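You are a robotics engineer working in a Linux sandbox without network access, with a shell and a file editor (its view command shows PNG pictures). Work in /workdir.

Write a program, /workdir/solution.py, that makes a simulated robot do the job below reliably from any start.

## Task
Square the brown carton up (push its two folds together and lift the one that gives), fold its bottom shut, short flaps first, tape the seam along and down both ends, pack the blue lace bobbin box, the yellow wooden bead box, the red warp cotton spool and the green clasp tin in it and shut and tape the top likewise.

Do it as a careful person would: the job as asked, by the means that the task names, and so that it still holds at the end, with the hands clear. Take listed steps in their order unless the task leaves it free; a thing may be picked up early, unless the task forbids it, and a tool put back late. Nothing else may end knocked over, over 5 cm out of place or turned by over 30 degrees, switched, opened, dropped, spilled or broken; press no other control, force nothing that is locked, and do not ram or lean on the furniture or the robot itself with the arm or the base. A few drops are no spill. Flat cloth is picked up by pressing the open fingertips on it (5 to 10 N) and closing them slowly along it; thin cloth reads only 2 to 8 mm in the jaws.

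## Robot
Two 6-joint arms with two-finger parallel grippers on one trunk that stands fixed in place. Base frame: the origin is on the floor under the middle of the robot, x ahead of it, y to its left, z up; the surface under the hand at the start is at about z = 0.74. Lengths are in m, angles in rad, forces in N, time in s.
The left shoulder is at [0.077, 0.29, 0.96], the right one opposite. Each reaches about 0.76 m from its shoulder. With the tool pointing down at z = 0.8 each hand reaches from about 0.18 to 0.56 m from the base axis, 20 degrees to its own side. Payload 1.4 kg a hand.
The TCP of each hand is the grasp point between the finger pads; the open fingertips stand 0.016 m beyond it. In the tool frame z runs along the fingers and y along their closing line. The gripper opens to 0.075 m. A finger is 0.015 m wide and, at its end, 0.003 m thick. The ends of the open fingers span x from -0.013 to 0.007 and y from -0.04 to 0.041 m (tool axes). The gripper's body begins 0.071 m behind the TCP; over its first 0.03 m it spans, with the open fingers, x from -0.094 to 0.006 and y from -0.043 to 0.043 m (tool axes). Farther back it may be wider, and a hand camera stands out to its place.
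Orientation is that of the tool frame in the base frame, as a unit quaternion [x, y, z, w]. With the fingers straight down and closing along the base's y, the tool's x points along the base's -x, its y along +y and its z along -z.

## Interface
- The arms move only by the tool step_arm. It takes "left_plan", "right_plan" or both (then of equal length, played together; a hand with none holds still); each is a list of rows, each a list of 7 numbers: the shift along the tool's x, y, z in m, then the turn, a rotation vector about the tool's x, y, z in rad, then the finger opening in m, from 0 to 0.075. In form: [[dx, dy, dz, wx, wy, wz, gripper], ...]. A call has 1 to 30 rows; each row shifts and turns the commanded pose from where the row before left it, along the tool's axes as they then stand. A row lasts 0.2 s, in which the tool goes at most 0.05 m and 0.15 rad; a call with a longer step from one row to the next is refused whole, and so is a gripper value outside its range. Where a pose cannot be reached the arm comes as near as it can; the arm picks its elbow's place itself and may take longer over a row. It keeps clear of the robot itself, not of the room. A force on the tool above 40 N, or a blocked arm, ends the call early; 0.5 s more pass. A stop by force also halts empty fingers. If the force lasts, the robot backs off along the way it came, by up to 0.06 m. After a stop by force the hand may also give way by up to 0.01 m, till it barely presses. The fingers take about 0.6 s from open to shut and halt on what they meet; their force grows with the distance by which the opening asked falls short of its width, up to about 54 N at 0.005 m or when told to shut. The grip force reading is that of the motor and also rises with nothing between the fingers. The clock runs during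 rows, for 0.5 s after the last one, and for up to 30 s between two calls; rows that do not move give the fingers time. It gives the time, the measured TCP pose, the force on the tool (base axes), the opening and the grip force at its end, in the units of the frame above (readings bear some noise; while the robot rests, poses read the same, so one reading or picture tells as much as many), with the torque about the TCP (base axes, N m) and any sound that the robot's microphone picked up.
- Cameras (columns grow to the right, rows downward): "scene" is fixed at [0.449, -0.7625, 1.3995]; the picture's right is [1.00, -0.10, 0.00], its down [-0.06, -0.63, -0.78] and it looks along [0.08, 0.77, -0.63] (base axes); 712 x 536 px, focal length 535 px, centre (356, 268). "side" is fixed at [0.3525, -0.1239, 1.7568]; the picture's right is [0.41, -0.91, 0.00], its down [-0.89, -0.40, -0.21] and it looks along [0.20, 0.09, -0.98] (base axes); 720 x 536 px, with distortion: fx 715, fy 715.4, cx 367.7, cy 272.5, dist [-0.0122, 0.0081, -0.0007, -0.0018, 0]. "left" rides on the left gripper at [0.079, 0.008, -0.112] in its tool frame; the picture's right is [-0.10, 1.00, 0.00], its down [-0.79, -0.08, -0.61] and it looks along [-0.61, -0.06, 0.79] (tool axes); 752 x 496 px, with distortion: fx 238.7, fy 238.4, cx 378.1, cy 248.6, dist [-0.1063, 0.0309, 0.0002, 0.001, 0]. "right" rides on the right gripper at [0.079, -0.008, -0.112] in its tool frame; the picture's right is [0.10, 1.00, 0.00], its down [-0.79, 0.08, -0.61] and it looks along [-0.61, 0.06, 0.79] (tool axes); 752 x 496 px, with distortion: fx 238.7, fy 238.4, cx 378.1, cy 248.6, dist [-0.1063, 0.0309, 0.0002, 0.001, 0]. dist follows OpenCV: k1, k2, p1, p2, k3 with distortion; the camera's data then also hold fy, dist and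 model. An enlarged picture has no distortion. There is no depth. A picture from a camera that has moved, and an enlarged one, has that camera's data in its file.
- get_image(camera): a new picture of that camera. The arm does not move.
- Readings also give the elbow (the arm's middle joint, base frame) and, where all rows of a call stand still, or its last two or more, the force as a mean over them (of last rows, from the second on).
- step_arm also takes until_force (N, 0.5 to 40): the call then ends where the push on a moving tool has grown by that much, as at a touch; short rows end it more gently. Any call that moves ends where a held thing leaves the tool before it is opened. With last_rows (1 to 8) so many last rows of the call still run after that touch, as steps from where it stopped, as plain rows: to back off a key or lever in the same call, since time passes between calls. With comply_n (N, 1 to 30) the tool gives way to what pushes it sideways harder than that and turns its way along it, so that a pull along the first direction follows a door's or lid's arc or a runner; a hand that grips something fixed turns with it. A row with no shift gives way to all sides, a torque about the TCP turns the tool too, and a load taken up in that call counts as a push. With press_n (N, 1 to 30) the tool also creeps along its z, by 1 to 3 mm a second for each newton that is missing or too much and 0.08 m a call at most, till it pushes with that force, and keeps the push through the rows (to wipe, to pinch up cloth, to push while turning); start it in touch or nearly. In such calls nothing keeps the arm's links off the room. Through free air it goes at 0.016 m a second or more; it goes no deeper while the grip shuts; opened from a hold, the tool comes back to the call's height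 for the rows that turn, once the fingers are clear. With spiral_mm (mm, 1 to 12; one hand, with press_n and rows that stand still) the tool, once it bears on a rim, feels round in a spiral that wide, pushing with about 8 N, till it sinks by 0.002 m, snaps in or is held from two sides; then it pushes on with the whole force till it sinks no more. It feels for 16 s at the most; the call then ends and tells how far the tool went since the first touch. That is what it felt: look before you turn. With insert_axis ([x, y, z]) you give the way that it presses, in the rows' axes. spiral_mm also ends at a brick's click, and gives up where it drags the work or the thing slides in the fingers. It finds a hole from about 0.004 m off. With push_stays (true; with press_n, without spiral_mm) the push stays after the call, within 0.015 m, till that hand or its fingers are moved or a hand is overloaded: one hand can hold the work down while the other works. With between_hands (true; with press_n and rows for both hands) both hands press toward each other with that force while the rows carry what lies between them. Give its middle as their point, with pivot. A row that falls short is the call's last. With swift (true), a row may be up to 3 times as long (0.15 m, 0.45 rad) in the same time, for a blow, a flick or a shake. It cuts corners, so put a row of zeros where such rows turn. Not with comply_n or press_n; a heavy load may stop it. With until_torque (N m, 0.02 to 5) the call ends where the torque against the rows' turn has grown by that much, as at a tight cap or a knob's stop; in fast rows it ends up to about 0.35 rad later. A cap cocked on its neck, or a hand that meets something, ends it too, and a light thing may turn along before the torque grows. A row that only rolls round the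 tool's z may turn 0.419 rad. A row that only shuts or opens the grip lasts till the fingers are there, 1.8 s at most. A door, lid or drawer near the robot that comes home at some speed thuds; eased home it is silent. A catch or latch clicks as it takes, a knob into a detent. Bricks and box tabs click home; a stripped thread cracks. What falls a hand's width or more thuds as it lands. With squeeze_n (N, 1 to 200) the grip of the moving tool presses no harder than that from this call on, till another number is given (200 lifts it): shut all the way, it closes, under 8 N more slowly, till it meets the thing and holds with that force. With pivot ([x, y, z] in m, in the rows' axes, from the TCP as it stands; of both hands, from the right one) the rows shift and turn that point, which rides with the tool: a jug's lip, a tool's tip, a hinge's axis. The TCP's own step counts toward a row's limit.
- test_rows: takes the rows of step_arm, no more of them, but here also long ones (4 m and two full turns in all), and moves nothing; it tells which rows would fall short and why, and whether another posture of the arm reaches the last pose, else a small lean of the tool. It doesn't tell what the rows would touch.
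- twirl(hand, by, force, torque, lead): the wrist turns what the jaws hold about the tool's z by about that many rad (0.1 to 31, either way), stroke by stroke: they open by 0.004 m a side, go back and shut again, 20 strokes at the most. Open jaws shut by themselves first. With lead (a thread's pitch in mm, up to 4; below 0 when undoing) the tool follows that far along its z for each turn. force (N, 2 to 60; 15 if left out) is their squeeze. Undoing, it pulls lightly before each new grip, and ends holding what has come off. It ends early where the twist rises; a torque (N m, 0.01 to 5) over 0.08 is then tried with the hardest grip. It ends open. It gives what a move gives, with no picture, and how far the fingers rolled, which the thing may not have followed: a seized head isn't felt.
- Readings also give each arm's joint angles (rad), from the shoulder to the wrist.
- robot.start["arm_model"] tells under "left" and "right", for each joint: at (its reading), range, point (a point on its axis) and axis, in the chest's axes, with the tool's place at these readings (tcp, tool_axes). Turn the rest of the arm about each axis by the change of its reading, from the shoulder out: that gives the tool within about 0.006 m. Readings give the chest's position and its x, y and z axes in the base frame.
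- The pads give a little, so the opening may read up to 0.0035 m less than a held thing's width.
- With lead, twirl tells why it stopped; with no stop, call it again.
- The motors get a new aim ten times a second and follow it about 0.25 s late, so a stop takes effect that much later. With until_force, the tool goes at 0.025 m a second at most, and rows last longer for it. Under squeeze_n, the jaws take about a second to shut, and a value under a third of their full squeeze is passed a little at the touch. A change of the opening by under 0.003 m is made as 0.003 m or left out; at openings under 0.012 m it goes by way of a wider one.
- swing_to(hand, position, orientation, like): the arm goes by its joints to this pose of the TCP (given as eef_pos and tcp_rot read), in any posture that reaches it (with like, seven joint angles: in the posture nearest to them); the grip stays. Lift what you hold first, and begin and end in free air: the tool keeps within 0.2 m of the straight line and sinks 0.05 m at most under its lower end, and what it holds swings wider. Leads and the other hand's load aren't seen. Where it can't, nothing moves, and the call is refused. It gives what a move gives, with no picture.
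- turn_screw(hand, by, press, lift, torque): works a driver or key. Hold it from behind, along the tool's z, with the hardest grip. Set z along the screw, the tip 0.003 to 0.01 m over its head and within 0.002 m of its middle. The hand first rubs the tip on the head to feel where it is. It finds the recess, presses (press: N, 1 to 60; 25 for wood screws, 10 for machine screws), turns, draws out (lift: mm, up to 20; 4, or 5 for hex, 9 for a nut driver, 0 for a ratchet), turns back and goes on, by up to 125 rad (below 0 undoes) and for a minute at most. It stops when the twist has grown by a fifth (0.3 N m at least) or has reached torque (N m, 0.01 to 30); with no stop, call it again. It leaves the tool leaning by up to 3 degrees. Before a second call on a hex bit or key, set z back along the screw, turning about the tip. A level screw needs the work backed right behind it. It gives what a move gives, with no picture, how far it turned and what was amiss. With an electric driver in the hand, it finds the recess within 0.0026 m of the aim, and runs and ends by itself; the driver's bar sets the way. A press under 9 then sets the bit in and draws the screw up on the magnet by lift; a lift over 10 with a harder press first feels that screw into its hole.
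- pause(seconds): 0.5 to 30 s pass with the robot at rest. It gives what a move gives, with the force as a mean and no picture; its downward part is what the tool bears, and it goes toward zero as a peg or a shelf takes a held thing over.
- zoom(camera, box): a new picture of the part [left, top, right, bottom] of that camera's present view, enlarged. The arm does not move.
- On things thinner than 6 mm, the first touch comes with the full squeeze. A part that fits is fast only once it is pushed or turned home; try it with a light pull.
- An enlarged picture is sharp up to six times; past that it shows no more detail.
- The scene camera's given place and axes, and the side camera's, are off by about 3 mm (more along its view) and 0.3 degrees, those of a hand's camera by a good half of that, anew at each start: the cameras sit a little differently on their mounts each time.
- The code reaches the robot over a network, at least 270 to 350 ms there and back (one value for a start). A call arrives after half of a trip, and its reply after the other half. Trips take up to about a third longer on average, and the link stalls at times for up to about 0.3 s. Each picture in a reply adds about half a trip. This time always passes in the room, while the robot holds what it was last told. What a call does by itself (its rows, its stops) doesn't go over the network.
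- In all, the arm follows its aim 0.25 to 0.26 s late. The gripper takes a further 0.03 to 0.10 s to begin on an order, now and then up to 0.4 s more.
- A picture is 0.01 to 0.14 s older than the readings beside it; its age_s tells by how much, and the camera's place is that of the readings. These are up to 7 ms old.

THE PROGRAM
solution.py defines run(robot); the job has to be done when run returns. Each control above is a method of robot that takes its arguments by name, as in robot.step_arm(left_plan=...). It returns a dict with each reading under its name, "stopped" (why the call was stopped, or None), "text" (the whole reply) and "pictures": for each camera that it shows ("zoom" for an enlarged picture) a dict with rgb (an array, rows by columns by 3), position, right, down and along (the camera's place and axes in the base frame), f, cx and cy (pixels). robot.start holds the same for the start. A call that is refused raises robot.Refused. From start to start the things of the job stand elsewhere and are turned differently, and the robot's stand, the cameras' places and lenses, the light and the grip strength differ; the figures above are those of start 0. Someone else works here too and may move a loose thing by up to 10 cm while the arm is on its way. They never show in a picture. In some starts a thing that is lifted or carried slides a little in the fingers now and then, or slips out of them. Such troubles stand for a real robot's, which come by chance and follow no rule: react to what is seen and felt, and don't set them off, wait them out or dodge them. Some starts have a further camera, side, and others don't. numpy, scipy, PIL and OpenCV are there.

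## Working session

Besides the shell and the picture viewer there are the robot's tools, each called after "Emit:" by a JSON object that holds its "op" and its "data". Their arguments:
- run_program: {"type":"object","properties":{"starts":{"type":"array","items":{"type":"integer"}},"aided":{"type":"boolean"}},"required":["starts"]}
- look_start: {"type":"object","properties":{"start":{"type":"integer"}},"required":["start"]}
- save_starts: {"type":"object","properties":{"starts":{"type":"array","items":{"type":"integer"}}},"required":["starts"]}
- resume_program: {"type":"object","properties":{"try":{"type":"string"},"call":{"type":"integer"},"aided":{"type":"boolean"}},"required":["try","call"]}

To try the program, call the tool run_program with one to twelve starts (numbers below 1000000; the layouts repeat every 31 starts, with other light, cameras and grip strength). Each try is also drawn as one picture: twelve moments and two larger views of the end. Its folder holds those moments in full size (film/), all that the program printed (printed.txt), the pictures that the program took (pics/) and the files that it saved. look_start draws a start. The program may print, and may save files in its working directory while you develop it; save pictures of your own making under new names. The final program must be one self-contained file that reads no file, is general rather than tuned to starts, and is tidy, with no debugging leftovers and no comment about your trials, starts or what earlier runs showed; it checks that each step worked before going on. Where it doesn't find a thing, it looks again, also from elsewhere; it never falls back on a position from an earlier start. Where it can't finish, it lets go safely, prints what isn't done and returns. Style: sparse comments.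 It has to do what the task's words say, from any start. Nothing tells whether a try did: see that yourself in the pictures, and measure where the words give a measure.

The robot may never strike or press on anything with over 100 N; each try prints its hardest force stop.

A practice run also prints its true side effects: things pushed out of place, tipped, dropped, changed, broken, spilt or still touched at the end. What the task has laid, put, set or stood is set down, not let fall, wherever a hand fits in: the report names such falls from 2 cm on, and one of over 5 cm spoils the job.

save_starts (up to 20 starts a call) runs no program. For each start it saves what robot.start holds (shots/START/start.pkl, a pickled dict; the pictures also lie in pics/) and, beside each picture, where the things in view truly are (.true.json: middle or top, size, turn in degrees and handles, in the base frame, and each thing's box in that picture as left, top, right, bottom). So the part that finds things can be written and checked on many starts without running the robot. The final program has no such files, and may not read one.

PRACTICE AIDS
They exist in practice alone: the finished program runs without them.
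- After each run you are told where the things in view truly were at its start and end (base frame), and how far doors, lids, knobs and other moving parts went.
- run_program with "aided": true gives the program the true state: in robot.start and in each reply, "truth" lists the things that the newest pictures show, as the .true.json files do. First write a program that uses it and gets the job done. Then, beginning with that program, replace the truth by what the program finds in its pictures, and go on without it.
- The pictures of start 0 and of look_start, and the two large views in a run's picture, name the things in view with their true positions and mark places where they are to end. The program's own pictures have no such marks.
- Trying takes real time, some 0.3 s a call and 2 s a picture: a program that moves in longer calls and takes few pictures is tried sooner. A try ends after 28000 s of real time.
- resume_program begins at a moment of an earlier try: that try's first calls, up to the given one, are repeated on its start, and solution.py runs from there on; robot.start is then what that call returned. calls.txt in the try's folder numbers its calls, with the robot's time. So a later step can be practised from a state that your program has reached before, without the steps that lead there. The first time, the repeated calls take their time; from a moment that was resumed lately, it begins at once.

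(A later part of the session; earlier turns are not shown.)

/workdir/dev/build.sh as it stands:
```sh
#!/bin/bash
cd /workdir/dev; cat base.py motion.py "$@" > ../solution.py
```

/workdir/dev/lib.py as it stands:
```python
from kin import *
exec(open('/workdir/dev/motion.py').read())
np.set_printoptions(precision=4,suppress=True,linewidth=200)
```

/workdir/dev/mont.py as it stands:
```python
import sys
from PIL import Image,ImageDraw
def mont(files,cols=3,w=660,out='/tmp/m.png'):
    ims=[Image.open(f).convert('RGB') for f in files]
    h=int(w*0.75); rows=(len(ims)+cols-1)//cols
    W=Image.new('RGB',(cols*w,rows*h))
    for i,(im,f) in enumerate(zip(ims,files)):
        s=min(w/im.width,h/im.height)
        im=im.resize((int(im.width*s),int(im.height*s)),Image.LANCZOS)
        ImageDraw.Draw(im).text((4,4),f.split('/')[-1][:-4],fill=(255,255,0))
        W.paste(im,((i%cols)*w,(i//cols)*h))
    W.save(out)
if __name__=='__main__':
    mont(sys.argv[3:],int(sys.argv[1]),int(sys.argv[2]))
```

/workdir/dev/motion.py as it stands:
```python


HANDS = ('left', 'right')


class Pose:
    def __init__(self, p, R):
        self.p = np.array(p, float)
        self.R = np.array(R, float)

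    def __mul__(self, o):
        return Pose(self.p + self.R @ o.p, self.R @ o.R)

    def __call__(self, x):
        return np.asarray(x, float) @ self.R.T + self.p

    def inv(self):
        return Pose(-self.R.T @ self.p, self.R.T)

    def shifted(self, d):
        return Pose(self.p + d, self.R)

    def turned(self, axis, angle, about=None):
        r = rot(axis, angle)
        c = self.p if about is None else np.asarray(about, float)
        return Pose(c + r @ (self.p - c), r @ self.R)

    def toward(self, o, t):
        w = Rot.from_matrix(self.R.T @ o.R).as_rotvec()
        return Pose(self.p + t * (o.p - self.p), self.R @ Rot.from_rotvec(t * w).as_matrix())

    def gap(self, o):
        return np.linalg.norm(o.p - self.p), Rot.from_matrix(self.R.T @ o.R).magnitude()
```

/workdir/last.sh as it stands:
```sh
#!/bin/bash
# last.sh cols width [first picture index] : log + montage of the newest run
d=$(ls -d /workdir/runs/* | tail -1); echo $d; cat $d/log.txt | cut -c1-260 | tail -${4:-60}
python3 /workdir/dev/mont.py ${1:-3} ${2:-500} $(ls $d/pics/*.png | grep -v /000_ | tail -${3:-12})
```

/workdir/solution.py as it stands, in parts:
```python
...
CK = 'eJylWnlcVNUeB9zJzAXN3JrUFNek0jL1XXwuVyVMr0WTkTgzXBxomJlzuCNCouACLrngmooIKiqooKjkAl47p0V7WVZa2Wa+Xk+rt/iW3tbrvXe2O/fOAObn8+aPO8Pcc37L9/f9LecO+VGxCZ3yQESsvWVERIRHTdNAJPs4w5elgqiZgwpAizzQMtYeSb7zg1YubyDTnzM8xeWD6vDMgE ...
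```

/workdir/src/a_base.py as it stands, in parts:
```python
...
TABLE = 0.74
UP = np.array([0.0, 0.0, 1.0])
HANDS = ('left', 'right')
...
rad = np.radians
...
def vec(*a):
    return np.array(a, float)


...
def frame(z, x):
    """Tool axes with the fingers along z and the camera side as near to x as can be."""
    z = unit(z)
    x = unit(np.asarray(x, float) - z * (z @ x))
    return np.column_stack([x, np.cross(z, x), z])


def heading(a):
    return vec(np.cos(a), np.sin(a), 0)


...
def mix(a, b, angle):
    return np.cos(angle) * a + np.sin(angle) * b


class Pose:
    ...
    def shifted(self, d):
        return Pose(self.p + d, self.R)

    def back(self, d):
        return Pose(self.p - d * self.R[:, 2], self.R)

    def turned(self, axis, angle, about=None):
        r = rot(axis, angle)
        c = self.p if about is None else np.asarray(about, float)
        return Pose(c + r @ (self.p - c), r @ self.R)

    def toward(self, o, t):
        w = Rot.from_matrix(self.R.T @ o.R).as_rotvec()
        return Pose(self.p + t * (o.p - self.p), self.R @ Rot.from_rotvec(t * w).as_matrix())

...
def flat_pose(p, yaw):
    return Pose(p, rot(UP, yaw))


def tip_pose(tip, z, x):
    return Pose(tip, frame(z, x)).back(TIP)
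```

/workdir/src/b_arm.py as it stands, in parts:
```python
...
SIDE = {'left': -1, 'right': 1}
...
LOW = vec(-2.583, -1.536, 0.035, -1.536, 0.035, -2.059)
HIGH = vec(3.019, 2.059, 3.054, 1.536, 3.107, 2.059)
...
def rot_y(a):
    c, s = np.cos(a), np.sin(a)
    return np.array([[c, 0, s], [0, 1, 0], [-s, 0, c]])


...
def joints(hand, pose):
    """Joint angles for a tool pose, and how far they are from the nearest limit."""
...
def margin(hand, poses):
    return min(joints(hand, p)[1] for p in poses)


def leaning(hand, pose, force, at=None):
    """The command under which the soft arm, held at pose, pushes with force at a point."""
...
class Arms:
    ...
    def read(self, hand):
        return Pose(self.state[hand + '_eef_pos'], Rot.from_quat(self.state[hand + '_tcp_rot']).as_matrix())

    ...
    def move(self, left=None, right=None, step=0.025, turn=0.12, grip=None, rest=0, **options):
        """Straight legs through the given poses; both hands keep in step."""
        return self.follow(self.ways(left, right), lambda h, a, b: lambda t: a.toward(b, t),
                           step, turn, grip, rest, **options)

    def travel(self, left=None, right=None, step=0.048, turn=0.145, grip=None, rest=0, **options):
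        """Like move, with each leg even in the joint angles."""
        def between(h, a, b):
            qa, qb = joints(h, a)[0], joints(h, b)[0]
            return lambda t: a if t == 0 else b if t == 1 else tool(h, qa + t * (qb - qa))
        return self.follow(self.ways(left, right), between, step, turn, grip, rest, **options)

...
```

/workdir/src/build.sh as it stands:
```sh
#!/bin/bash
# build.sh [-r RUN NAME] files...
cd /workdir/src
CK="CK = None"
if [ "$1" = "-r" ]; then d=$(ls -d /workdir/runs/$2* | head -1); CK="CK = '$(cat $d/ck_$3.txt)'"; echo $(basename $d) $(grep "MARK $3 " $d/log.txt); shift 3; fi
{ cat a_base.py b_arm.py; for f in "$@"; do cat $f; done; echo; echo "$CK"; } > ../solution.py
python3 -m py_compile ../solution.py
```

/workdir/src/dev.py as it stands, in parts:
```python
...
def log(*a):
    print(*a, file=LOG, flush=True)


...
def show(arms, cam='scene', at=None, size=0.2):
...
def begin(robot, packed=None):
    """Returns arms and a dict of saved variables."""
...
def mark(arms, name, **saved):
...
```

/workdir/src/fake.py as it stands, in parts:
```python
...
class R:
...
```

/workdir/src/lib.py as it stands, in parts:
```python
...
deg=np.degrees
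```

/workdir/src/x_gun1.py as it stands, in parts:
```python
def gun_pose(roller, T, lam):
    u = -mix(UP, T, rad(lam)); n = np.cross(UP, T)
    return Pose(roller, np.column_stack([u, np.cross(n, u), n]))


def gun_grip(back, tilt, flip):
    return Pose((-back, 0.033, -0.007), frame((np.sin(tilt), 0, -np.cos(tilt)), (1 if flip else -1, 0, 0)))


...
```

View /tmp/m.png

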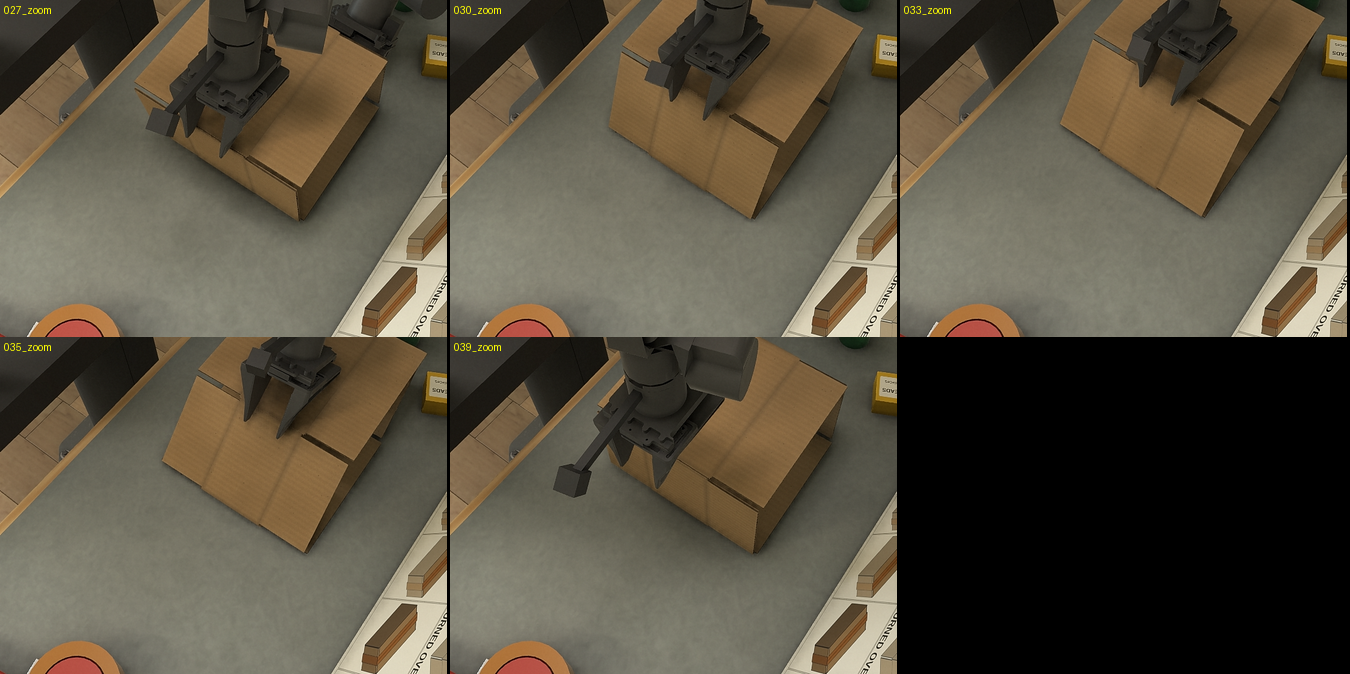

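```bash
cd /workdir/src; cat lib.py; cat > /tmp/s1.py <<'E'
import sys; sys.path.insert(0,'/workdir/src')
from lib import *
import itertools
def grip(h,phi,pitch):
    inward=vec(0,SIDE[h],0)
    z=mix(mix(vec(1,0,0),-UP,rad(pitch)),inward,rad(phi))
    return tip_pose(-0.103*inward,z,inward)
def path(c0,y0,c1,y1,ang,lift=0.15):
    P=[flat_pose(c0,y0)]
    for t in np.linspace(0,1,5):
        p=c0+(c1-c0)*t; p=p.copy(); p[2]=TABLE+max(p[2]-TABLE,0.085+(lift-0.085)*np.sin(np.pi*min(1,0.25+t*0.6)))
        P.append(flat_pose(p,y0+(y1-y0)*t)*Pose((0,0,0),rot_y(ang*t)))
    P.append(flat_pose(c1,y1)*Pose((0,0,0),rot_y(ang)))
    return P
for x,y,yaw in itertools.product((0.40,0.44,0.48),(-0.08,-0.15,-0.22),(-15,0,15)):
    out=[]
    for h in HANDS:
        P=path(vec(x,y,0.81),rad(yaw),vec(x,y,0.86),rad(yaw),rad(90))
        best=max((margin(h,[p*grip(h,phi,pi) for p in P]),phi,pi) for phi in (45,52,60,68,76) for pi in range(-20,61,10))
        out.append(f'{h[0]} m{np.degrees(best[0]):.0f} phi{best[1]} p{best[2]}')
    print(x,y,yaw,*out)
E
python3 /tmp/s1.py
```

```text
import sys
for f in ('a_base.py','b_arm.py'):
    exec(open('/workdir/src/'+f).read())
np.set_printoptions(precision=4,suppress=True,linewidth=200)
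deg=np.degrees
0.4 -0.08 -15 l m19 phi68 p20 r m18 phi68 p50
0.4 -0.08 0 l m2 phi45 p40 r m17 phi60 p20
0.4 -0.08 15 l m-24 phi45 p60 r m8 phi45 p10
0.4 -0.15 -15 l m13 phi52 p20 r m19 phi60 p30
0.4 -0.15 0 l m-10 phi45 p50 r m9 phi45 p20
0.4 -0.15 15 l m-32 phi76 p-20 r m-0 phi45 p10
0.4 -0.22 -15 l m3 phi45 p20 r m14 phi52 p20
0.4 -0.22 0 l m-18 phi52 p-10 r m8 phi45 p10
0.4 -0.22 15 l m-30 phi60 p-20 r m-11 phi45 p10
0.44 -0.08 -15 l m17 phi68 p10 r m17 phi60 p40
0.44 -0.08 0 l m5 phi45 p40 r m13 phi52 p20
0.44 -0.08 15 l m-21 phi45 p60 r m-0 phi60 p0
0.44 -0.15 -15 l m15 phi60 p10 r m16 phi60 p30
0.44 -0.15 0 l m-7 phi45 p50 r m10 phi52 p10
0.44 -0.15 15 l m-26 phi68 p-20 r m-5 phi52 p0
0.44 -0.22 -15 l m5 phi52 p0 r m12 phi45 p20
0.44 -0.22 0 l m-14 phi60 p-20 r m2 phi45 p10
0.44 -0.22 15 l m-27 phi52 p-20 r m-12 phi45 p0
0.48 -0.08 -15 l m12 phi68 p0 r m16 phi60 p40
0.48 -0.08 0 l m7 phi45 p20 r m10 phi68 p10
0.48 -0.08 15 l m-18 phi45 p10 r m-2 phi45 p0
0.48 -0.15 -15 l m15 phi68 p0 r m15 phi68 p20
0.48 -0.15 0 l m-5 phi45 p20 r m7 phi45 p10
0.48 -0.15 15 l m-24 phi52 p-10 r m-14 phi45 p0
0.48 -0.22 -15 l m7 phi60 p-10 r m12 phi60 p10
0.48 -0.22 0 l m-11 phi45 p-10 r m-3 phi52 p0
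0.48 -0.22 15 l m-24 phi45 p-20 r m-24 phi45 p0
```

```bash
cd /workdir/src; cat > /tmp/s2.py <<'E'
import sys; sys.path.insert(0,'/workdir/src')
from lib import *
import itertools
s=open('/workdir/src/x_gun1.py').read(); exec(s[:s.index('def run')])
for x,y in ((0.44,-0.1),(0.48,-0.1),(0.48,-0.2),(0.44,-0.2)):
  for top in (0.915,0.845):
    out=[]
    for T in (60,70,80,90,100,120):
        t=heading(rad(T)); c=vec(x,y,top)
        P=[gun_pose(c+s*t+z*UP,t,l)*gun_grip(0.19,rad(15),True) for s,z,l in ((-0.13,-0.05,0),(-0.11,0.012,0),(0,0.012,10),(0.11,0.012,40),(0.115,-0.05,60),(0.115,-0.05,100))]
        Q=[joints('right',p) for p in P]
        k=int(np.argmin([q[1] for q in Q[:5]])); q=Q[k][0]
        j=int(np.argmin(np.minimum(q-LOW,HIGH-q)))
        out.append(f'T{T}: {deg(Q[k][1]):.0f}(k{k} J{j+1}) cut{deg(Q[5][1]):.0f}')
    print(x,y,top,' | '.join(out))
E
python3 /tmp/s2.py; python3 ../dev/mont.py 2 700 ../runs/015_start17/pics/0{12,21,27,36}_zoom.png
```

```text
0.44 -0.1 0.915 T60: -130(k4 J4) cut-175 | T70: -89(k4 J4) cut-150 | T80: -39(k4 J5) cut-72 | T90: -2(k4 J5) cut-28 | T100: 16(k4 J5) cut3 | T120: 28(k4 J5) cut9
0.44 -0.1 0.845 T60: -125(k4 J4) cut-183 | T70: -82(k4 J4) cut-160 | T80: -33(k4 J5) cut-84 | T90: 4(k4 J5) cut-40 | T100: 16(k4 J5) cut-9 | T120: 28(k4 J5) cut5
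0.48 -0.1 0.915 T60: -137(k4 J4) cut-188 | T70: -86(k4 J5) cut-142 | T80: -42(k4 J5) cut-68 | T90: -8(k4 J3) cut-35 | T100: 20(k4 J5) cut-3 | T120: 33(k4 J5) cut12
0.48 -0.1 0.845 T60: -131(k4 J4) cut-196 | T70: -80(k4 J5) cut-153 | T80: -36(k4 J5) cut-79 | T90: -2(k4 J3) cut-46 | T100: 20(k4 J5) cut-15 | T120: 33(k4 J5) cut8
0.48 -0.2 0.915 T60: -67(k4 J5) cut-125 | T70: -22(k4 J5) cut-49 | T80: 12(k4 J5) cut-15 | T90: 19(k4 J5) cut9 | T100: 24(k4 J5) cut11 | T120: 37(k4 J5) cut-8
0.48 -0.2 0.845 T60: -60(k4 J5) cut-137 | T70: -16(k4 J5) cut-61 | T80: 13(k4 J5) cut-27 | T90: 19(k4 J5) cut3 | T100: 24(k4 J5) cut11 | T120: 27(k4 J4) cut-14
0.44 -0.2 0.915 T60: -66(k4 J4) cut-127 | T70: -17(k4 J5) cut-53 | T80: 11(k4 J5) cut-6 | T90: 15(k4 J5) cut5 | T100: 20(k4 J5) cut9 | T120: 31(k4 J5) cut-11
0.44 -0.2 0.845 T60: -58(k4 J4) cut-137 | T70: -10(k4 J5) cut-67 | T80: 11(k4 J5) cut-19 | T90: 15(k4 J5) cut5 | T100: 20(k4 J5) cut7 | T120: 28(k4 J4) cut-17
```

View /tmp/m.png

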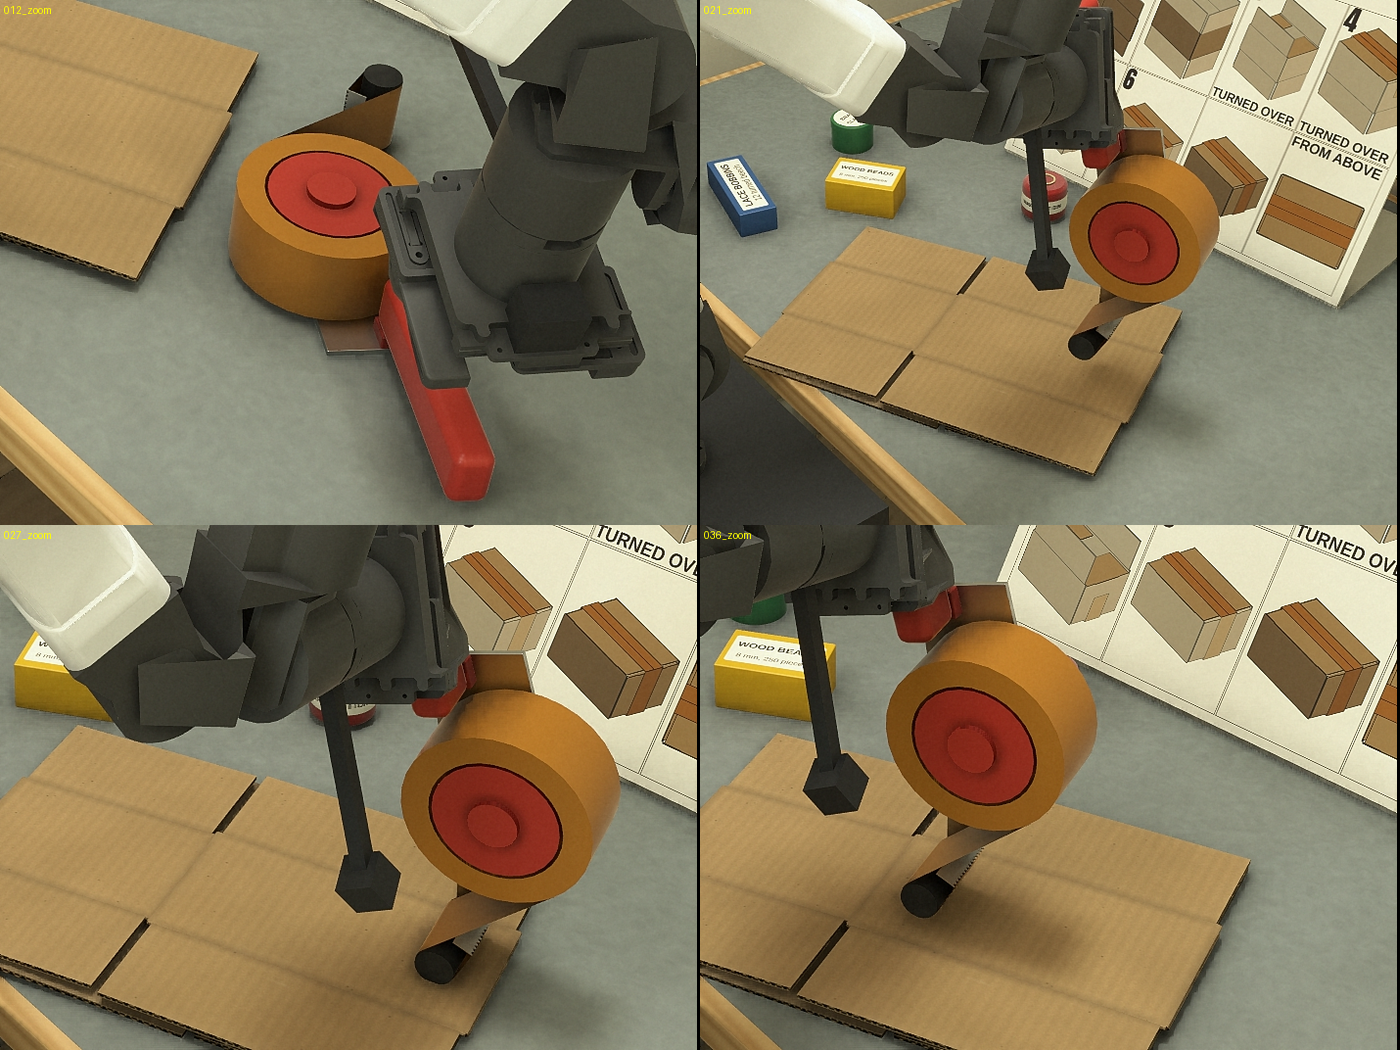

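```bash
cd /workdir/src; tail -3 ../runs/024_start24/calls.txt | cut -c1-200; cat > x_box.py <<'E'
def box_truth(A):
    """Middle of the walls, and axes: along the seam (to the left wall), front to back, bottom to top."""
    t = A.robot.truth
    c = lambda n: vec(*t['brown carton' + n]['centre'])
    now = A.robot.now
    for n, s in ((' back wall', 1), (' left wall', 1), (' right wall', 1)):
        pass
    return t


def clamp_grip(hand, slant, pitch):
    inward = vec(0, SIDE[hand], 0)
    return tip_pose(-0.105 * inward, mix(mix(vec(1, 0, 0), -UP, pitch), inward, slant), inward)


HULL = np.array([(0.079, 0, -0.112), (-0.094, 0.043, -0.08), (-0.094, -0.043, -0.08), (0, 0.043, -0.08), (0, -0.043, -0.08)])


def carry(A, path, force=9, gap=0.05):
    """Clamps the carton by its end walls and takes it along the path."""
    grips = {}
    for h in HANDS:
        def score(g):
            poses = [p * g for p in path[::2] + path[-1:]]
            return min(margin(h, poses), 10 * (min(p(HULL)[:, 2].min() for p in poses) - TABLE - 0.035), rad(25))
        options = [(score(clamp_grip(h, rad(s), rad(p))) - 0.001 * abs(s - 52), s, p) for s in (46, 52, 60, 68) for p in range(0, 131, 10)]
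        best = max(options)
        log(h, 'clamp', np.degrees(best[0]), best[1:])
        grips[h] = clamp_grip(h, rad(best[1]), rad(best[2]))
    def at(h, P, push=0, out=0, up=0):
        inward = SIDE[h] * P.R[:, 1]
        pose = (P * grips[h]).shifted(up * UP - out * inward)
        return leaning(h, pose, push * inward) if push else pose
    a, b = path[0], path[-1]
    A.travel(*[at(h, a, 0, 0.04, 0.1) for h in HANDS], grip={h: gap for h in HANDS})
    A.move(*[[at(h, a, 0, 0.04), at(h, a, 0, 0.015)] for h in HANDS])
    A.move(*[[at(h, a), at(h, a, force)] for h in HANDS], step=0.008, rest=1)
    show(A, at=a.p, size=0.3)
    k = len(path) // 2
    A.move(*[[at(h, p, force) for p in path[:k]] for h in HANDS], step=0.02, turn=0.1)
    show(A, at=a.p, size=0.3)
    A.move(*[[at(h, p, force) for p in path[k:]] for h in HANDS], step=0.02, turn=0.1, rest=1)
    show(A, at=a.p, size=0.3)
    A.move(*[[at(h, b), at(h, b, 0, 0.04)] for h in HANDS], step=0.012)
    show(A, at=a.p, size=0.3)


def roll_path(a, b, corners, angle=np.pi / 2):
    """From level pose a to level pose b, tipping forward on the way; corners are (ahead, up) from the grip."""
    path = [a]
    for t in np.linspace(0, 1, 13):
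        P = a.toward(b, t) * Pose((0, 0, 0), rot_y(angle * t))
        low = min((P.R @ (x, 0, z))[2] for x, z in corners)
        path.append(Pose((*P.p[:2], TABLE - low + 0.015), P.R))
    return path + [Pose(b.p, path[-1].R)]


def run(robot):
    A, S = begin(robot, CK)
    t = A.robot.truth['brown carton']
    a = flat_pose((*t['centre'][:2], TABLE + 0.073), rad(t['yaw'] + 90))
    b = flat_pose((0.44, -0.1, TABLE + 0.125), rad(-12))
    A.move(right=A.cmd['right'].shifted((0, -0.05, 0.0)))
    carry(A, roll_path(a, b, [(x, z) for x in (-0.12, 0.12) for z in (-0.073, 0.073)]))
    mark(A, 'stood', b=b)
E
./build.sh -r 024 square dev.py x_box.py; python3 fake.py 24; grep clamp /tmp/fake/log.txt
```

```text
30 52.7 s step_arm
31 53.0 s zoom
32 54.3 s step_arm
024_start24 == MARK square call 32
   !!MARGIN left -1.6 row 3 [ 15.  53. 142. -90.  59.  96.]
   !!MARGIN left -0.4 row 4 [ 23.  53. 139. -88.  62.  98.]
   !!MARGIN left -0.4 row 0 [ 23.  53. 139. -88.  62.  98.]
   !!MARGIN left 1.4 row 5 [13. 67. 46. 87. 44. 91.]
   !!MARGIN right -0.3 row 5 [-17.  52.  83.  88.  47.  85.]
   !!MARGIN right -0.3 row 0 [-17.  52.  83.  88.  47.  85.]
== MARK stood call 44
#44 t21 r [414 -255 874] e[-0 0 -0|-0 0 0] F[0 -1 -0] o50.0 ['']
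left clamp -1.9051498280474843 (46, 20)
right clamp 2.212661193159036 (46, 40)
```

```bash
cd /workdir/src; python3 - <<'E'
s=open('x_box.py').read()
s=s[s.index('def clamp_grip'):]
s=s.replace("tip_pose(-0.105 * inward,","tip_pose(spot - 0.105 * inward,").replace("def clamp_grip(hand, slant, pitch):","def clamp_grip(hand, slant, pitch, spot):")
s=s.replace("def carry(A, path, force=9, gap=0.05):","def carry(A, path, spot=(0.025, 0, 0.025), force=9, gap=0.04):")
s=s.replace("rad(s), rad(p))","rad(s), rad(p), spot)").replace("rad(best[2]))","rad(best[2]), spot)").replace("TABLE - 0.035","TABLE - 0.02")
open('x_box.py','w').write(s)
E
cat > /tmp/s3.py <<'E'
import sys; sys.path.insert(0,'/workdir/src')
from lib import *
import itertools
s=open('/workdir/src/x_box.py').read(); exec(s[:s.index('def run')])
def best(path,spot):
    out=[]
    for h in HANDS:
        def score(g):
            poses = [p * g for p in path[::3] + path[-1:]]
            return min(margin(h, poses), 10 * (min(p(HULL)[:, 2].min() for p in poses) - TABLE - 0.02))
        b=max((score(clamp_grip(h, rad(s), rad(p),spot)), s, p) for s in (46, 52, 60, 68,76) for p in range(-10, 61, 10))
        out.append(f'{deg(b[0]):.0f}({b[1]},{b[2]})')
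    return ' '.join(out)
C=[(x, z) for x in (-0.12, 0.12) for z in (-0.073, 0.073)]
for a in ((0.439,-0.08,1),(0.46,-0.1,-12),(0.46,-0.15,-18)):
  for b in ((0.42,-0.1,-13),(0.46,-0.1,-12),(0.5,-0.1,-11),(0.46,-0.03,-4),(0.46,-0.15,-18)):
    P=roll_path(flat_pose((*a[:2],TABLE+0.073),rad(a[2])),flat_pose((*b[:2],TABLE+0.125),rad(b[2])),C)
    print(a,b,best(P,vec(0.025,0,0.025)))
E
python3 /tmp/s3.py
```

```text
(0.439, -0.08, 1) (0.42, -0.1, -13) 12(60,20) 20(46,30)
(0.439, -0.08, 1) (0.46, -0.1, -12) 5(68,10) 20(46,20)
(0.439, -0.08, 1) (0.5, -0.1, -11) 2(76,0) 19(52,20)
(0.439, -0.08, 1) (0.46, -0.03, -4) 12(60,20) 20(46,20)
(0.439, -0.08, 1) (0.46, -0.15, -18) -2(76,0) 20(46,20)
(0.46, -0.1, -12) (0.42, -0.1, -13) 18(52,10) 20(46,30)
(0.46, -0.1, -12) (0.46, -0.1, -12) 16(68,0) 15(52,30)
(0.46, -0.1, -12) (0.5, -0.1, -11) 6(76,0) 13(60,20)
(0.46, -0.1, -12) (0.46, -0.03, -4) 18(52,10) 14(60,30)
(0.46, -0.1, -12) (0.46, -0.15, -18) 5(68,-10) 16(52,30)
(0.46, -0.15, -18) (0.42, -0.1, -13) 20(46,10) 20(46,30)
(0.46, -0.15, -18) (0.46, -0.1, -12) 20(60,0) 15(52,30)
(0.46, -0.15, -18) (0.5, -0.1, -11) 13(68,-10) 12(60,20)
(0.46, -0.15, -18) (0.46, -0.03, -4) 20(46,10) 14(60,30)
(0.46, -0.15, -18) (0.46, -0.15, -18) 10(60,-10) 16(52,30)
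```

```bash
cd /workdir/src; sed -i 's/b = flat_pose((0.44, -0.1, TABLE + 0.125), rad(-12))/b = flat_pose((0.42, -0.08, TABLE + 0.125), rad(-10))/' x_box.py; ./build.sh -r 024 square dev.py x_box.py; python3 fake.py 24; grep clamp /tmp/fake/log.txt
```

```text
024_start24 == MARK square call 32
== MARK stood call 44
#44 t21 r [421 -239 850] e[0 0 0|0 0 -0] F[0 -1 -0] o40.0 ['']
left clamp 11.25271931300228 (60, 20)
right clamp 19.769031072028916 (46, 20)
```

Emit:
{"op": "resume_program", "data": {"try": "024_start24", "call": 32, "aided": true}}

```text
start 24: the program ran to its end; ended at 78 s after 12 calls; force stops 0; side effects: carton back top is still touched; picture: runs/025_start24/film.png
truly, at the start (base frame, m): brown carton middle [0.395, -0.1, 0.741], turned -90.0 degrees; blue lace bobbin box middle [0.352, 0.221, 0.754], turned -176.0 degrees; brown carton inside top [0.35, -0.1, 0.813], turned -90.0 degrees; yellow wooden bead box middle [0.601, 0.135, 0.758], turned -154.0 degrees; red warp cotton spool middle [0.259, 0.109, 0.761], turned -59.0 degrees; green clasp tin middle [0.489, 0.201, 0.757], turned -168.0 degrees; brown carton left bottom flap middle [0.313, -0.07, 0.747], turned to 0.0 degrees (shut 90.0, open 0.0); brown carton front bottom flap middle [0.31, -0.1, 0.741], turned to 0.0 degrees (shut 90.0, open 0.0); brown carton left wall middle [0.395, -0.07, 0.747], turned to 2.0 degrees (shut 90.0, open 0.0); brown carton back bottom flap middle [0.309, -0.24, 0.75], turned to 0.0 degrees (shut 90.0, open 0.0); brown carton back wall middle [0.395, -0.24, 0.75], turned to 178.0 degrees (shut 90.0, open 0.0); brown carton left top flap middle [0.477, -0.07, 0.747], turned to 0.0 degrees (shut 90.0, open 0.0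); brown carton front top flap middle [0.48, -0.1, 0.741], turned to 0.0 degrees (shut 90.0, open 0.0); brown carton back top flap middle [0.48, -0.24, 0.75], turned to 0.0 degrees (shut 90.0, open 0.0); red tape gun middle [0.414, -0.486, 0.769], turned 10.0 degrees; door lever middle [0.089, 0.522, 1.021], turned to -0.0 degrees (shut 0.0, open 40.0)
truly, at the end (base frame, m): brown carton middle [0.414, -0.095, 0.743], turned -99.0 degrees; blue lace bobbin box middle [0.352, 0.221, 0.754], turned -176.0 degrees; brown carton inside top [0.371, -0.089, 0.815], turned -99.0 degrees; yellow wooden bead box middle [0.601, 0.135, 0.758], turned -154.0 degrees; red warp cotton spool middle [0.259, 0.109, 0.761], turned -59.0 degrees; green clasp tin middle [0.489, 0.201, 0.757], turned -168.0 degrees; brown carton right top flap middle [0.479, -0.223, 0.81], turned to -0.0 degrees (shut 90.0, open 0.0); brown carton right wall middle [0.398, -0.211, 0.812], turned to 77.3 degrees (shut 90.0, open 0.0); brown carton left wall middle [0.428, -0.01, 0.813], turned to 77.3 degrees (shut 90.0, open 0.0); brown carton left top flap middle [0.509, -0.023, 0.811], turned to 0.9 degrees (shut 90.0, open 0.0); brown carton back wall middle [0.412, -0.126, 0.882], turned to 102.7 degrees (shut 90.0, open 0.0); brown carton back top flap middle [0.496, -0.138, 0.873], turned to 12.1 degrees (shut 90.0, open 0.0); brown carton left bottom flap middle [0.347, 0.002, 0.815], turned to 0.0 degrees (shut 90.0, open 0.0); brown carton right bottom flap middle [0.317, -0.199, 0.814], turned to 0.0 degrees (shut 90.0, open 0.0); brown carton back bottom flap middle [0.328, -0.113, 0.884], turned to 0.0 degrees (shut 90.0, open 0.0); brown carton front top flap middle [0.498, -0.108, 0.742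], turned to 1.7 degrees (shut 90.0, open 0.0)
truly, parts that move: brown carton left bottom flap turns from 90 (shut) to 0 (open) degrees: 0 at the start, 0 to 0 on the way, 0 at the end; brown carton front bottom flap turns from 90 (shut) to 0 (open) degrees: 0 at the start, 0 to 0.2 on the way, 0.2 at the end; brown carton left wall turns from 90 (shut) to 0 (open) degrees: 2 at the start, 2 to 135.1 on the way, 77.3 at the end; brown carton back bottom flap turns from 90 (shut) to 0 (open) degrees: 0 at the start, 0 to 0 on the way, 0 at the end; brown carton back wall turns from 90 (shut) to 0 (open) degrees: 178 at the start, 45 to 178 on the way, 102.7 at the end; brown carton left top flap turns from 90 (shut) to 0 (open) degrees: 0 at the start, 0 to 0.9 on the way, 0.9 at the end; brown carton front top flap turns from 90 (shut) to 0 (open) degrees: 0 at the start, 0 to 1.7 on the way, 1.7 at the end; brown carton back top flap turns from 90 (shut) to 0 (open) degrees: 0 at the start, 0 to 12.1 on the way, 12.1 at the end
```

```bash
cd /workdir; ./last.sh 2 600 4 40
```

```text
/workdir/runs/025_start24
#33 t56 r [441 -282 946] e[-1 -1 -1|-0 0 -0] F[6 1 1] o45.0 
left clamp 11.25271931300228 (60, 20)
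right clamp 19.769031072028916 (46, 20)
#34 t62 l [454 80 940] e[0 0 -1|0 0 0] F[2 -1 -3] o40.0 
#34 t62 r [457 -236 940] e[1 -0 -1|-0 0 -0] F[2 0 -1] o40.0 
#35 t64 l [453 53 842] e[-1 -1 1|-0 0 -0] F[-1 0 2] o40.0 
#35 t64 r [456 -212 843] e[0 -1 1|-0 -0 0] F[1 -1 1] o40.0 
#36 t65 l [454 38 842] e[9 6 -2|0 1 3] F[-0 9 2] o40.0 
#36 t65 r [454 -196 843] e[10 -9 -2|-1 -0 -4] F[-1 -11 0] o40.0 
   PIC37 bb=0 bt=0 bw=90 ft=0 lb=0 lt=0 lw=90 rb=0 rt=-0 rw=90 carton[0.441, -0.079, 0.742] -90.0 0
#38 t69 l [463 32 900] e[1 2 -3|0 0 0] F[-1 1 -2] o40.0 
#38 t69 r [446 -189 908] e[-0 -1 -2|-0 -0 0] F[-1 -2 -2] o40.0 
   PIC39 bb=0 bt=0 bw=73 ft=1 lb=0 lt=0 lw=107 rb=0 rt=-0 rw=107 carton[0.418, -0.094, 0.757] -100.0 9
#40 t74 l [466 27 853] e[0 2 -1|1 0 0] F[-5 5 1] o40.0 
#40 t74 r [444 -184 901] e[13 8 40|11 -5 -2] F[1 0 18] o39.8 
   PIC41 bb=0 bt=11 bw=84 ft=1 lb=0 lt=1 lw=96 rb=0 rt=-0 rw=96 carton[0.413, -0.095, 0.742] -98.0 0
#42 t77 l [475 71 849] e[0 -1 2|-1 0 0] F[-5 -2 2] o40.0 
#42 t77 r [441 -228 898] e[19 12 48|13 -5 -5] F[0 -2 20] o39.8 
   PIC43 bb=0 bt=12 bw=103 ft=2 lb=0 lt=1 lw=77 rb=0 rt=-0 rw=77 carton[0.414, -0.095, 0.743] -99.0 1
#44 t78 r [440 -228 898] e[19 12 48|13 -5 -5] F[0 -3 19] o39.8 
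== MARK stood call 44
```

View /tmp/m.png

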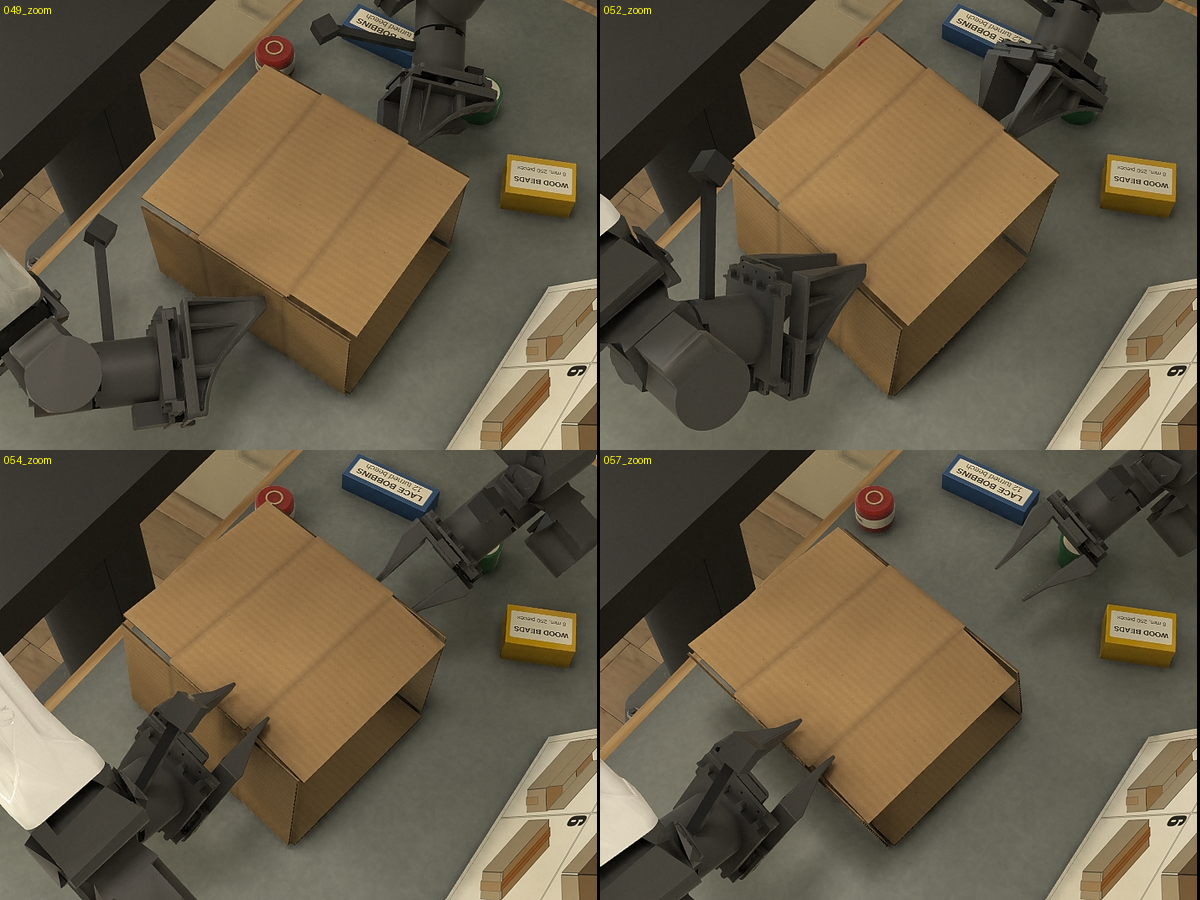

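```bash
cd /workdir/src; cat > x_box.py <<'E'
def clamp_grip(hand, slant, pitch, spot):
    inward = vec(0, SIDE[hand], 0)
    return tip_pose(spot - 0.105 * inward, mix(mix(vec(1, 0, 0), -UP, pitch), inward, slant), inward)


HULL = np.array([(0.079, 0, -0.112), (-0.094, 0.043, -0.08), (-0.094, -0.043, -0.08), (0, 0.043, -0.08), (0, -0.043, -0.08)])


def clamp_plan(path, spot):
    grips = {}
    for h in HANDS:
        def score(g):
            poses = [p * g for p in path[::2] + path[-1:]]
            return min(margin(h, poses), 10 * (min(p(HULL)[:, 2].min() for p in poses) - TABLE - 0.02), rad(25))
        options = [(score(clamp_grip(h, rad(s), rad(p), spot)) - 0.001 * abs(s - 52), s, p) for s in (46, 52, 60, 68) for p in range(-10, 131, 10)]
        best = max(options)
        log(h, 'clamp', np.degrees(best[0]), best[1:])
        grips[h] = clamp_grip(h, rad(best[1]), rad(best[2]), spot)
    return grips


def carry(A, path, spot=(-0.03, 0, 0.0), force=9, gap=0.0):
    """Clamps the carton by its end walls and takes it along the path."""
    grips = clamp_plan(path, spot)
    def at(h, P, out=0, up=0):
        return (P * grips[h]).shifted(up * UP - out * SIDE[h] * P.R[:, 1])
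    a, b = path[0], path[-1]
    A.travel(*[at(h, a, 0.04, 0.1) for h in HANDS], grip={h: gap for h in HANDS})
    A.move(*[[at(h, a, 0.04), at(h, a, 0.015)] for h in HANDS])
    A.move(*[at(h, a) for h in HANDS], step=0.008, rest=1)
    show(A, at=a.p, size=0.3)
    mark(A, 'clamp', path=path)
    A.move(*[[at(h, p) for p in [a] * 6 + path + [b] * 2] for h in HANDS], step=0.045, turn=0.145, press_n=force, between_hands=True)
    show(A, at=a.p, size=0.3)
    A.move(*[at(h, b, 0.05) for h in HANDS], step=0.015)
    show(A, at=a.p, size=0.3)


def roll_path(a, b, corners, angle=np.pi / 2):
    """From level pose a to level pose b, tipping forward on the way; corners are (ahead, up) from the grip."""
    path = [a]
    for t in np.linspace(0, 1, 15):
        P = a.toward(b, t) * Pose((0, 0, 0), rot_y(angle * t))
        low = min((P.R @ (x, 0, z))[2] for x, z in corners)
        path.append(Pose((*P.p[:2], TABLE - low + 0.012), P.R))
    return path + [Pose(b.p, path[-1].R)]


def run(robot):
    A, S = begin(robot, CK)
    t = A.robot.truth['brown carton']
    a = flat_pose((*t['centre'][:2], TABLE + 0.073), rad(t['yaw'] + 90))
    b = flat_pose((0.42, -0.08, TABLE + 0.125), rad(-10))
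    A.move(right=A.cmd['right'].shifted((0, -0.05, 0.0)))
    carry(A, roll_path(a, b, [(x, z) for x in (-0.12, 0.12) for z in (-0.073, 0.073)]))
    mark(A, 'stood', b=b)
E
./build.sh -r 024 square dev.py x_box.py; python3 fake.py 24; grep clamp /tmp/fake/log.txt
```

```text
024_start24 == MARK square call 32
== MARK clamp call 38
   !!MARGIN left 0.6 row 21 [14. 59. 58. 87. 36. 97.]
   !!MARGIN left -6.7 row 3 [ 8. 62. 55. 95. 39. 88.]
== MARK stood call 43
#43 t20 r [397 -245 905] e[-0 0 0|-0 0 0] F[0 -1 -0] o0.0 ['']
left clamp 1.7992388965463355 (52, 30)
right clamp 8.419923511046534 (46, 30)
== MARK clamp call 38
```

```bash
cd /workdir/src; cat > /tmp/s4.py <<'E'
import sys; sys.path.insert(0,'/workdir/src')
from lib import *
import itertools
s=open('/workdir/src/x_box.py').read(); exec(s[:s.index('def run')])
C=[(x, z) for x in (-0.12, 0.12) for z in (-0.073, 0.073)]
def pinch(a,phi,side):
    z=heading(phi)
    return Pose((-0.12+0.035,a,0.0715),frame(z,side*np.cross(UP,z)))
for a in ((0.439,-0.08,1),(0.46,-0.12,-12),(0.46,-0.12,0),(0.48,-0.12,10),(0.44,-0.16,10)):
  for b in ((0.44,-0.1,-10),(0.47,-0.2,10),(0.47,-0.15,30),(0.45,-0.1,50)):
    P=roll_path(flat_pose((*a[:2],TABLE+0.073),rad(a[2])),flat_pose((*b[:2],TABLE+0.125),rad(b[2])),C)
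    out=[]
    for h in HANDS:
      for sd in (1,-1):
        r=max((min(margin(h,[p*pinch(x,rad(f),sd) for p in P[::3]+P[-1:]]),margin(h,[(P[0]*pinch(x,rad(f),sd)).back(0.05)])),x,f) for x in (-0.05,-0.025,0,0.025,0.05) for f in range(-60,61,10))
        out.append(f'{h[0]}{sd}: {deg(r[0]):.0f}({r[1]},{r[2]})')
    print(a,b,*out)
E
python3 /tmp/s4.py
```

```text
(0.439, -0.08, 1) (0.44, -0.1, -10) l1: -14(-0.05,-60) l-1: -11(-0.05,-60) r1: -21(0.05,-10) r-1: -20(-0.025,-10)
(0.439, -0.08, 1) (0.47, -0.2, 10) l1: -21(-0.025,-60) l-1: -26(0.025,-30) r1: -18(0.025,-20) r-1: -15(0.05,0)
(0.439, -0.08, 1) (0.47, -0.15, 30) l1: -12(-0.05,-60) l-1: -39(0.05,-20) r1: -14(-0.025,-30) r-1: -13(0,-10)
(0.439, -0.08, 1) (0.45, -0.1, 50) l1: -4(-0.05,-40) l-1: -60(0.05,-20) r1: -14(-0.025,-30) r-1: -4(0.05,-10)
(0.46, -0.12, -12) (0.44, -0.1, -10) l1: -11(-0.025,-60) l-1: -4(0,-60) r1: -20(0.05,0) r-1: -15(0.025,10)
(0.46, -0.12, -12) (0.47, -0.2, 10) l1: -14(0,-60) l-1: -22(0.05,-30) r1: -17(0.025,-10) r-1: -13(0.05,10)
(0.46, -0.12, -12) (0.47, -0.15, 30) l1: -8(-0.05,-60) l-1: -39(0.05,-20) r1: -17(0.025,-10) r-1: -13(-0.025,-10)
(0.46, -0.12, -12) (0.45, -0.1, 50) l1: -6(-0.05,-40) l-1: -60(0.05,-20) r1: -17(0.025,-10) r-1: -9(0,-10)
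(0.46, -0.12, 0) (0.44, -0.1, -10) l1: -9(-0.025,-60) l-1: -7(-0.05,-50) r1: -24(-0.05,60) r-1: -23(-0.025,-10)
(0.46, -0.12, 0) (0.47, -0.2, 10) l1: -12(0,-60) l-1: -21(0.05,-30) r1: -19(0.05,-20) r-1: -15(0.05,0)
(0.46, -0.12, 0) (0.47, -0.15, 30) l1: -4(-0.05,-60) l-1: -39(0.05,-20) r1: -13(-0.05,-40) r-1: -13(0,-20)
(0.46, -0.12, 0) (0.45, -0.1, 50) l1: -1(-0.05,-50) l-1: -60(0.05,-20) r1: -13(-0.05,-40) r-1: -2(0.05,-20)
(0.48, -0.12, 10) (0.44, -0.1, -10) l1: -6(0,-60) l-1: -5(-0.025,-50) r1: -7(-0.05,60) r-1: -28(-0.05,-20)
(0.48, -0.12, 10) (0.47, -0.2, 10) l1: -10(0.025,-60) l-1: -21(0.05,-30) r1: -15(0.05,60) r-1: -17(0.025,-20)
(0.48, -0.12, 10) (0.47, -0.15, 30) l1: 4(-0.05,-60) l-1: -39(0.05,-20) r1: -17(0.025,-40) r-1: -10(-0.05,-40)
(0.48, -0.12, 10) (0.45, -0.1, 50) l1: 8(-0.05,-50) l-1: -60(0.05,-20) r1: -17(0.025,-40) r-1: -2(0.05,-30)
(0.44, -0.16, 10) (0.44, -0.1, -10) l1: -6(0,-60) l-1: -5(0,-50) r1: -18(-0.025,60) r-1: -33(-0.05,-30)
(0.44, -0.16, 10) (0.47, -0.2, 10) l1: -6(0.025,-60) l-1: -21(0.05,-30) r1: -22(0.025,60) r-1: -20(-0.025,-40)
(0.44, -0.16, 10) (0.47, -0.15, 30) l1: 8(-0.05,-60) l-1: -39(0.05,-20) r1: -12(-0.025,-50) r-1: -17(-0.025,-40)
(0.44, -0.16, 10) (0.45, -0.1, 50) l1: 13(-0.05,-50) l-1: -60(0.05,-20) r1: -7(-0.025,-50) r-1: -17(-0.025,-40)
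```

```bash
cd /workdir/src; cat > /tmp/s4.py <<'E'
import sys; sys.path.insert(0,'/workdir/src')
from lib import *
import itertools
s=open('/workdir/src/x_box.py').read(); exec(s[:s.index('def run')])
C=[(x, z) for x in (-0.12, 0.12) for z in (-0.073, 0.073)]
def pinch(a,phi,side,bend=0):
    z=heading(phi)
    return Pose((-0.12+0.035,a,0.0715),frame(z,side*np.cross(UP,z))).turned((0,1,0),bend,(-0.05,0,0.0715))
bend=rad(float(sys.argv[1]))
for a in ((0.439,-0.08,1),(0.46,-0.12,-12),(0.48,-0.12,10),(0.44,-0.16,10)):
  for b in ((0.44,-0.1,-10),(0.42,-0.2,10),(0.47,-0.2,10),(0.45,-0.15,30),(0.45,-0.1,50)):
    P=roll_path(flat_pose((*a[:2],TABLE+0.073),rad(a[2])),flat_pose((*b[:2],TABLE+0.125),rad(b[2])),C)
    out=[]
    for h in HANDS:
      for sd in (1,-1):
        r=max((min(margin(h,[p*pinch(x,rad(f),sd) for p in P[8::3]+P[-1:]]),margin(h,[(P[0]*pinch(x,rad(f),sd,bend)).back(d) for d in (0,0.05)])),x,f) for x in (-0.05,0,0.05) for f in range(-60,61,10))
        out.append(f'{h[0]}{sd}: {deg(r[0]):.0f}({r[1]},{r[2]})')
    print(a,b,*out)
E
python3 /tmp/s4.py 30
```

```text
(0.439, -0.08, 1) (0.44, -0.1, -10) l1: -0(0.05,-60) l-1: 5(0.05,-50) r1: 15(-0.05,60) r-1: 12(0.05,40)
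(0.439, -0.08, 1) (0.42, -0.2, 10) l1: 15(0.05,-60) l-1: -24(0.05,-20) r1: 11(0.05,50) r-1: 9(0.05,40)
(0.439, -0.08, 1) (0.47, -0.2, 10) l1: 9(0.05,-60) l-1: -21(0.05,-30) r1: -5(0.05,40) r-1: -12(0.05,20)
(0.439, -0.08, 1) (0.45, -0.15, 30) l1: 24(0,-60) l-1: -40(0.05,-20) r1: -14(0,0) r-1: 7(-0.05,-40)
(0.439, -0.08, 1) (0.45, -0.1, 50) l1: 31(-0.05,-60) l-1: -60(0.05,-20) r1: -16(0.05,0) r-1: 13(-0.05,-30)
(0.46, -0.12, -12) (0.44, -0.1, -10) l1: -0(0.05,-60) l-1: 5(0.05,-50) r1: 10(-0.05,60) r-1: 17(0.05,40)
(0.46, -0.12, -12) (0.42, -0.2, 10) l1: 29(0.05,-60) l-1: -24(0.05,-20) r1: 10(0.05,50) r-1: 9(0.05,40)
(0.46, -0.12, -12) (0.47, -0.2, 10) l1: 9(0.05,-60) l-1: -21(0.05,-30) r1: -5(0.05,40) r-1: -12(0.05,20)
(0.46, -0.12, -12) (0.45, -0.15, 30) l1: 34(0,-60) l-1: -40(0.05,-20) r1: -15(0.05,10) r-1: 4(-0.05,-30)
(0.46, -0.12, -12) (0.45, -0.1, 50) l1: 36(-0.05,-60) l-1: -60(0.05,-20) r1: -16(0.05,10) r-1: 13(-0.05,-30)
(0.48, -0.12, 10) (0.44, -0.1, -10) l1: -0(0.05,-60) l-1: 3(0.05,-50) r1: 16(-0.05,50) r-1: 18(0.05,60)
(0.48, -0.12, 10) (0.42, -0.2, 10) l1: 29(0.05,-60) l-1: -24(0.05,-20) r1: 12(0.05,40) r-1: 9(0.05,40)
(0.48, -0.12, 10) (0.47, -0.2, 10) l1: 9(0.05,-60) l-1: -21(0.05,-30) r1: -5(0.05,40) r-1: -12(0.05,20)
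(0.48, -0.12, 10) (0.45, -0.15, 30) l1: 35(0.05,-50) l-1: -40(0.05,-20) r1: -10(-0.05,-30) r-1: 8(-0.05,-50)
(0.48, -0.12, 10) (0.45, -0.1, 50) l1: 43(0.05,-40) l-1: -60(0.05,-20) r1: -5(-0.05,-30) r-1: 17(0,-40)
(0.44, -0.16, 10) (0.44, -0.1, -10) l1: -0(0.05,-60) l-1: 0(0.05,-50) r1: 16(-0.05,50) r-1: 9(0.05,60)
(0.44, -0.16, 10) (0.42, -0.2, 10) l1: 31(0.05,-60) l-1: -24(0.05,-20) r1: 12(0.05,40) r-1: 6(0.05,20)
(0.44, -0.16, 10) (0.47, -0.2, 10) l1: 9(0.05,-60) l-1: -21(0.05,-30) r1: -5(0.05,40) r-1: -12(0.05,20)
(0.44, -0.16, 10) (0.45, -0.15, 30) l1: 40(0.05,-50) l-1: -40(0.05,-20) r1: -10(-0.05,-30) r-1: 8(-0.05,-50)
(0.44, -0.16, 10) (0.45, -0.1, 50) l1: 43(0.05,-40) l-1: -60(0.05,-20) r1: -5(-0.05,-30) r-1: 17(0,-40)
```

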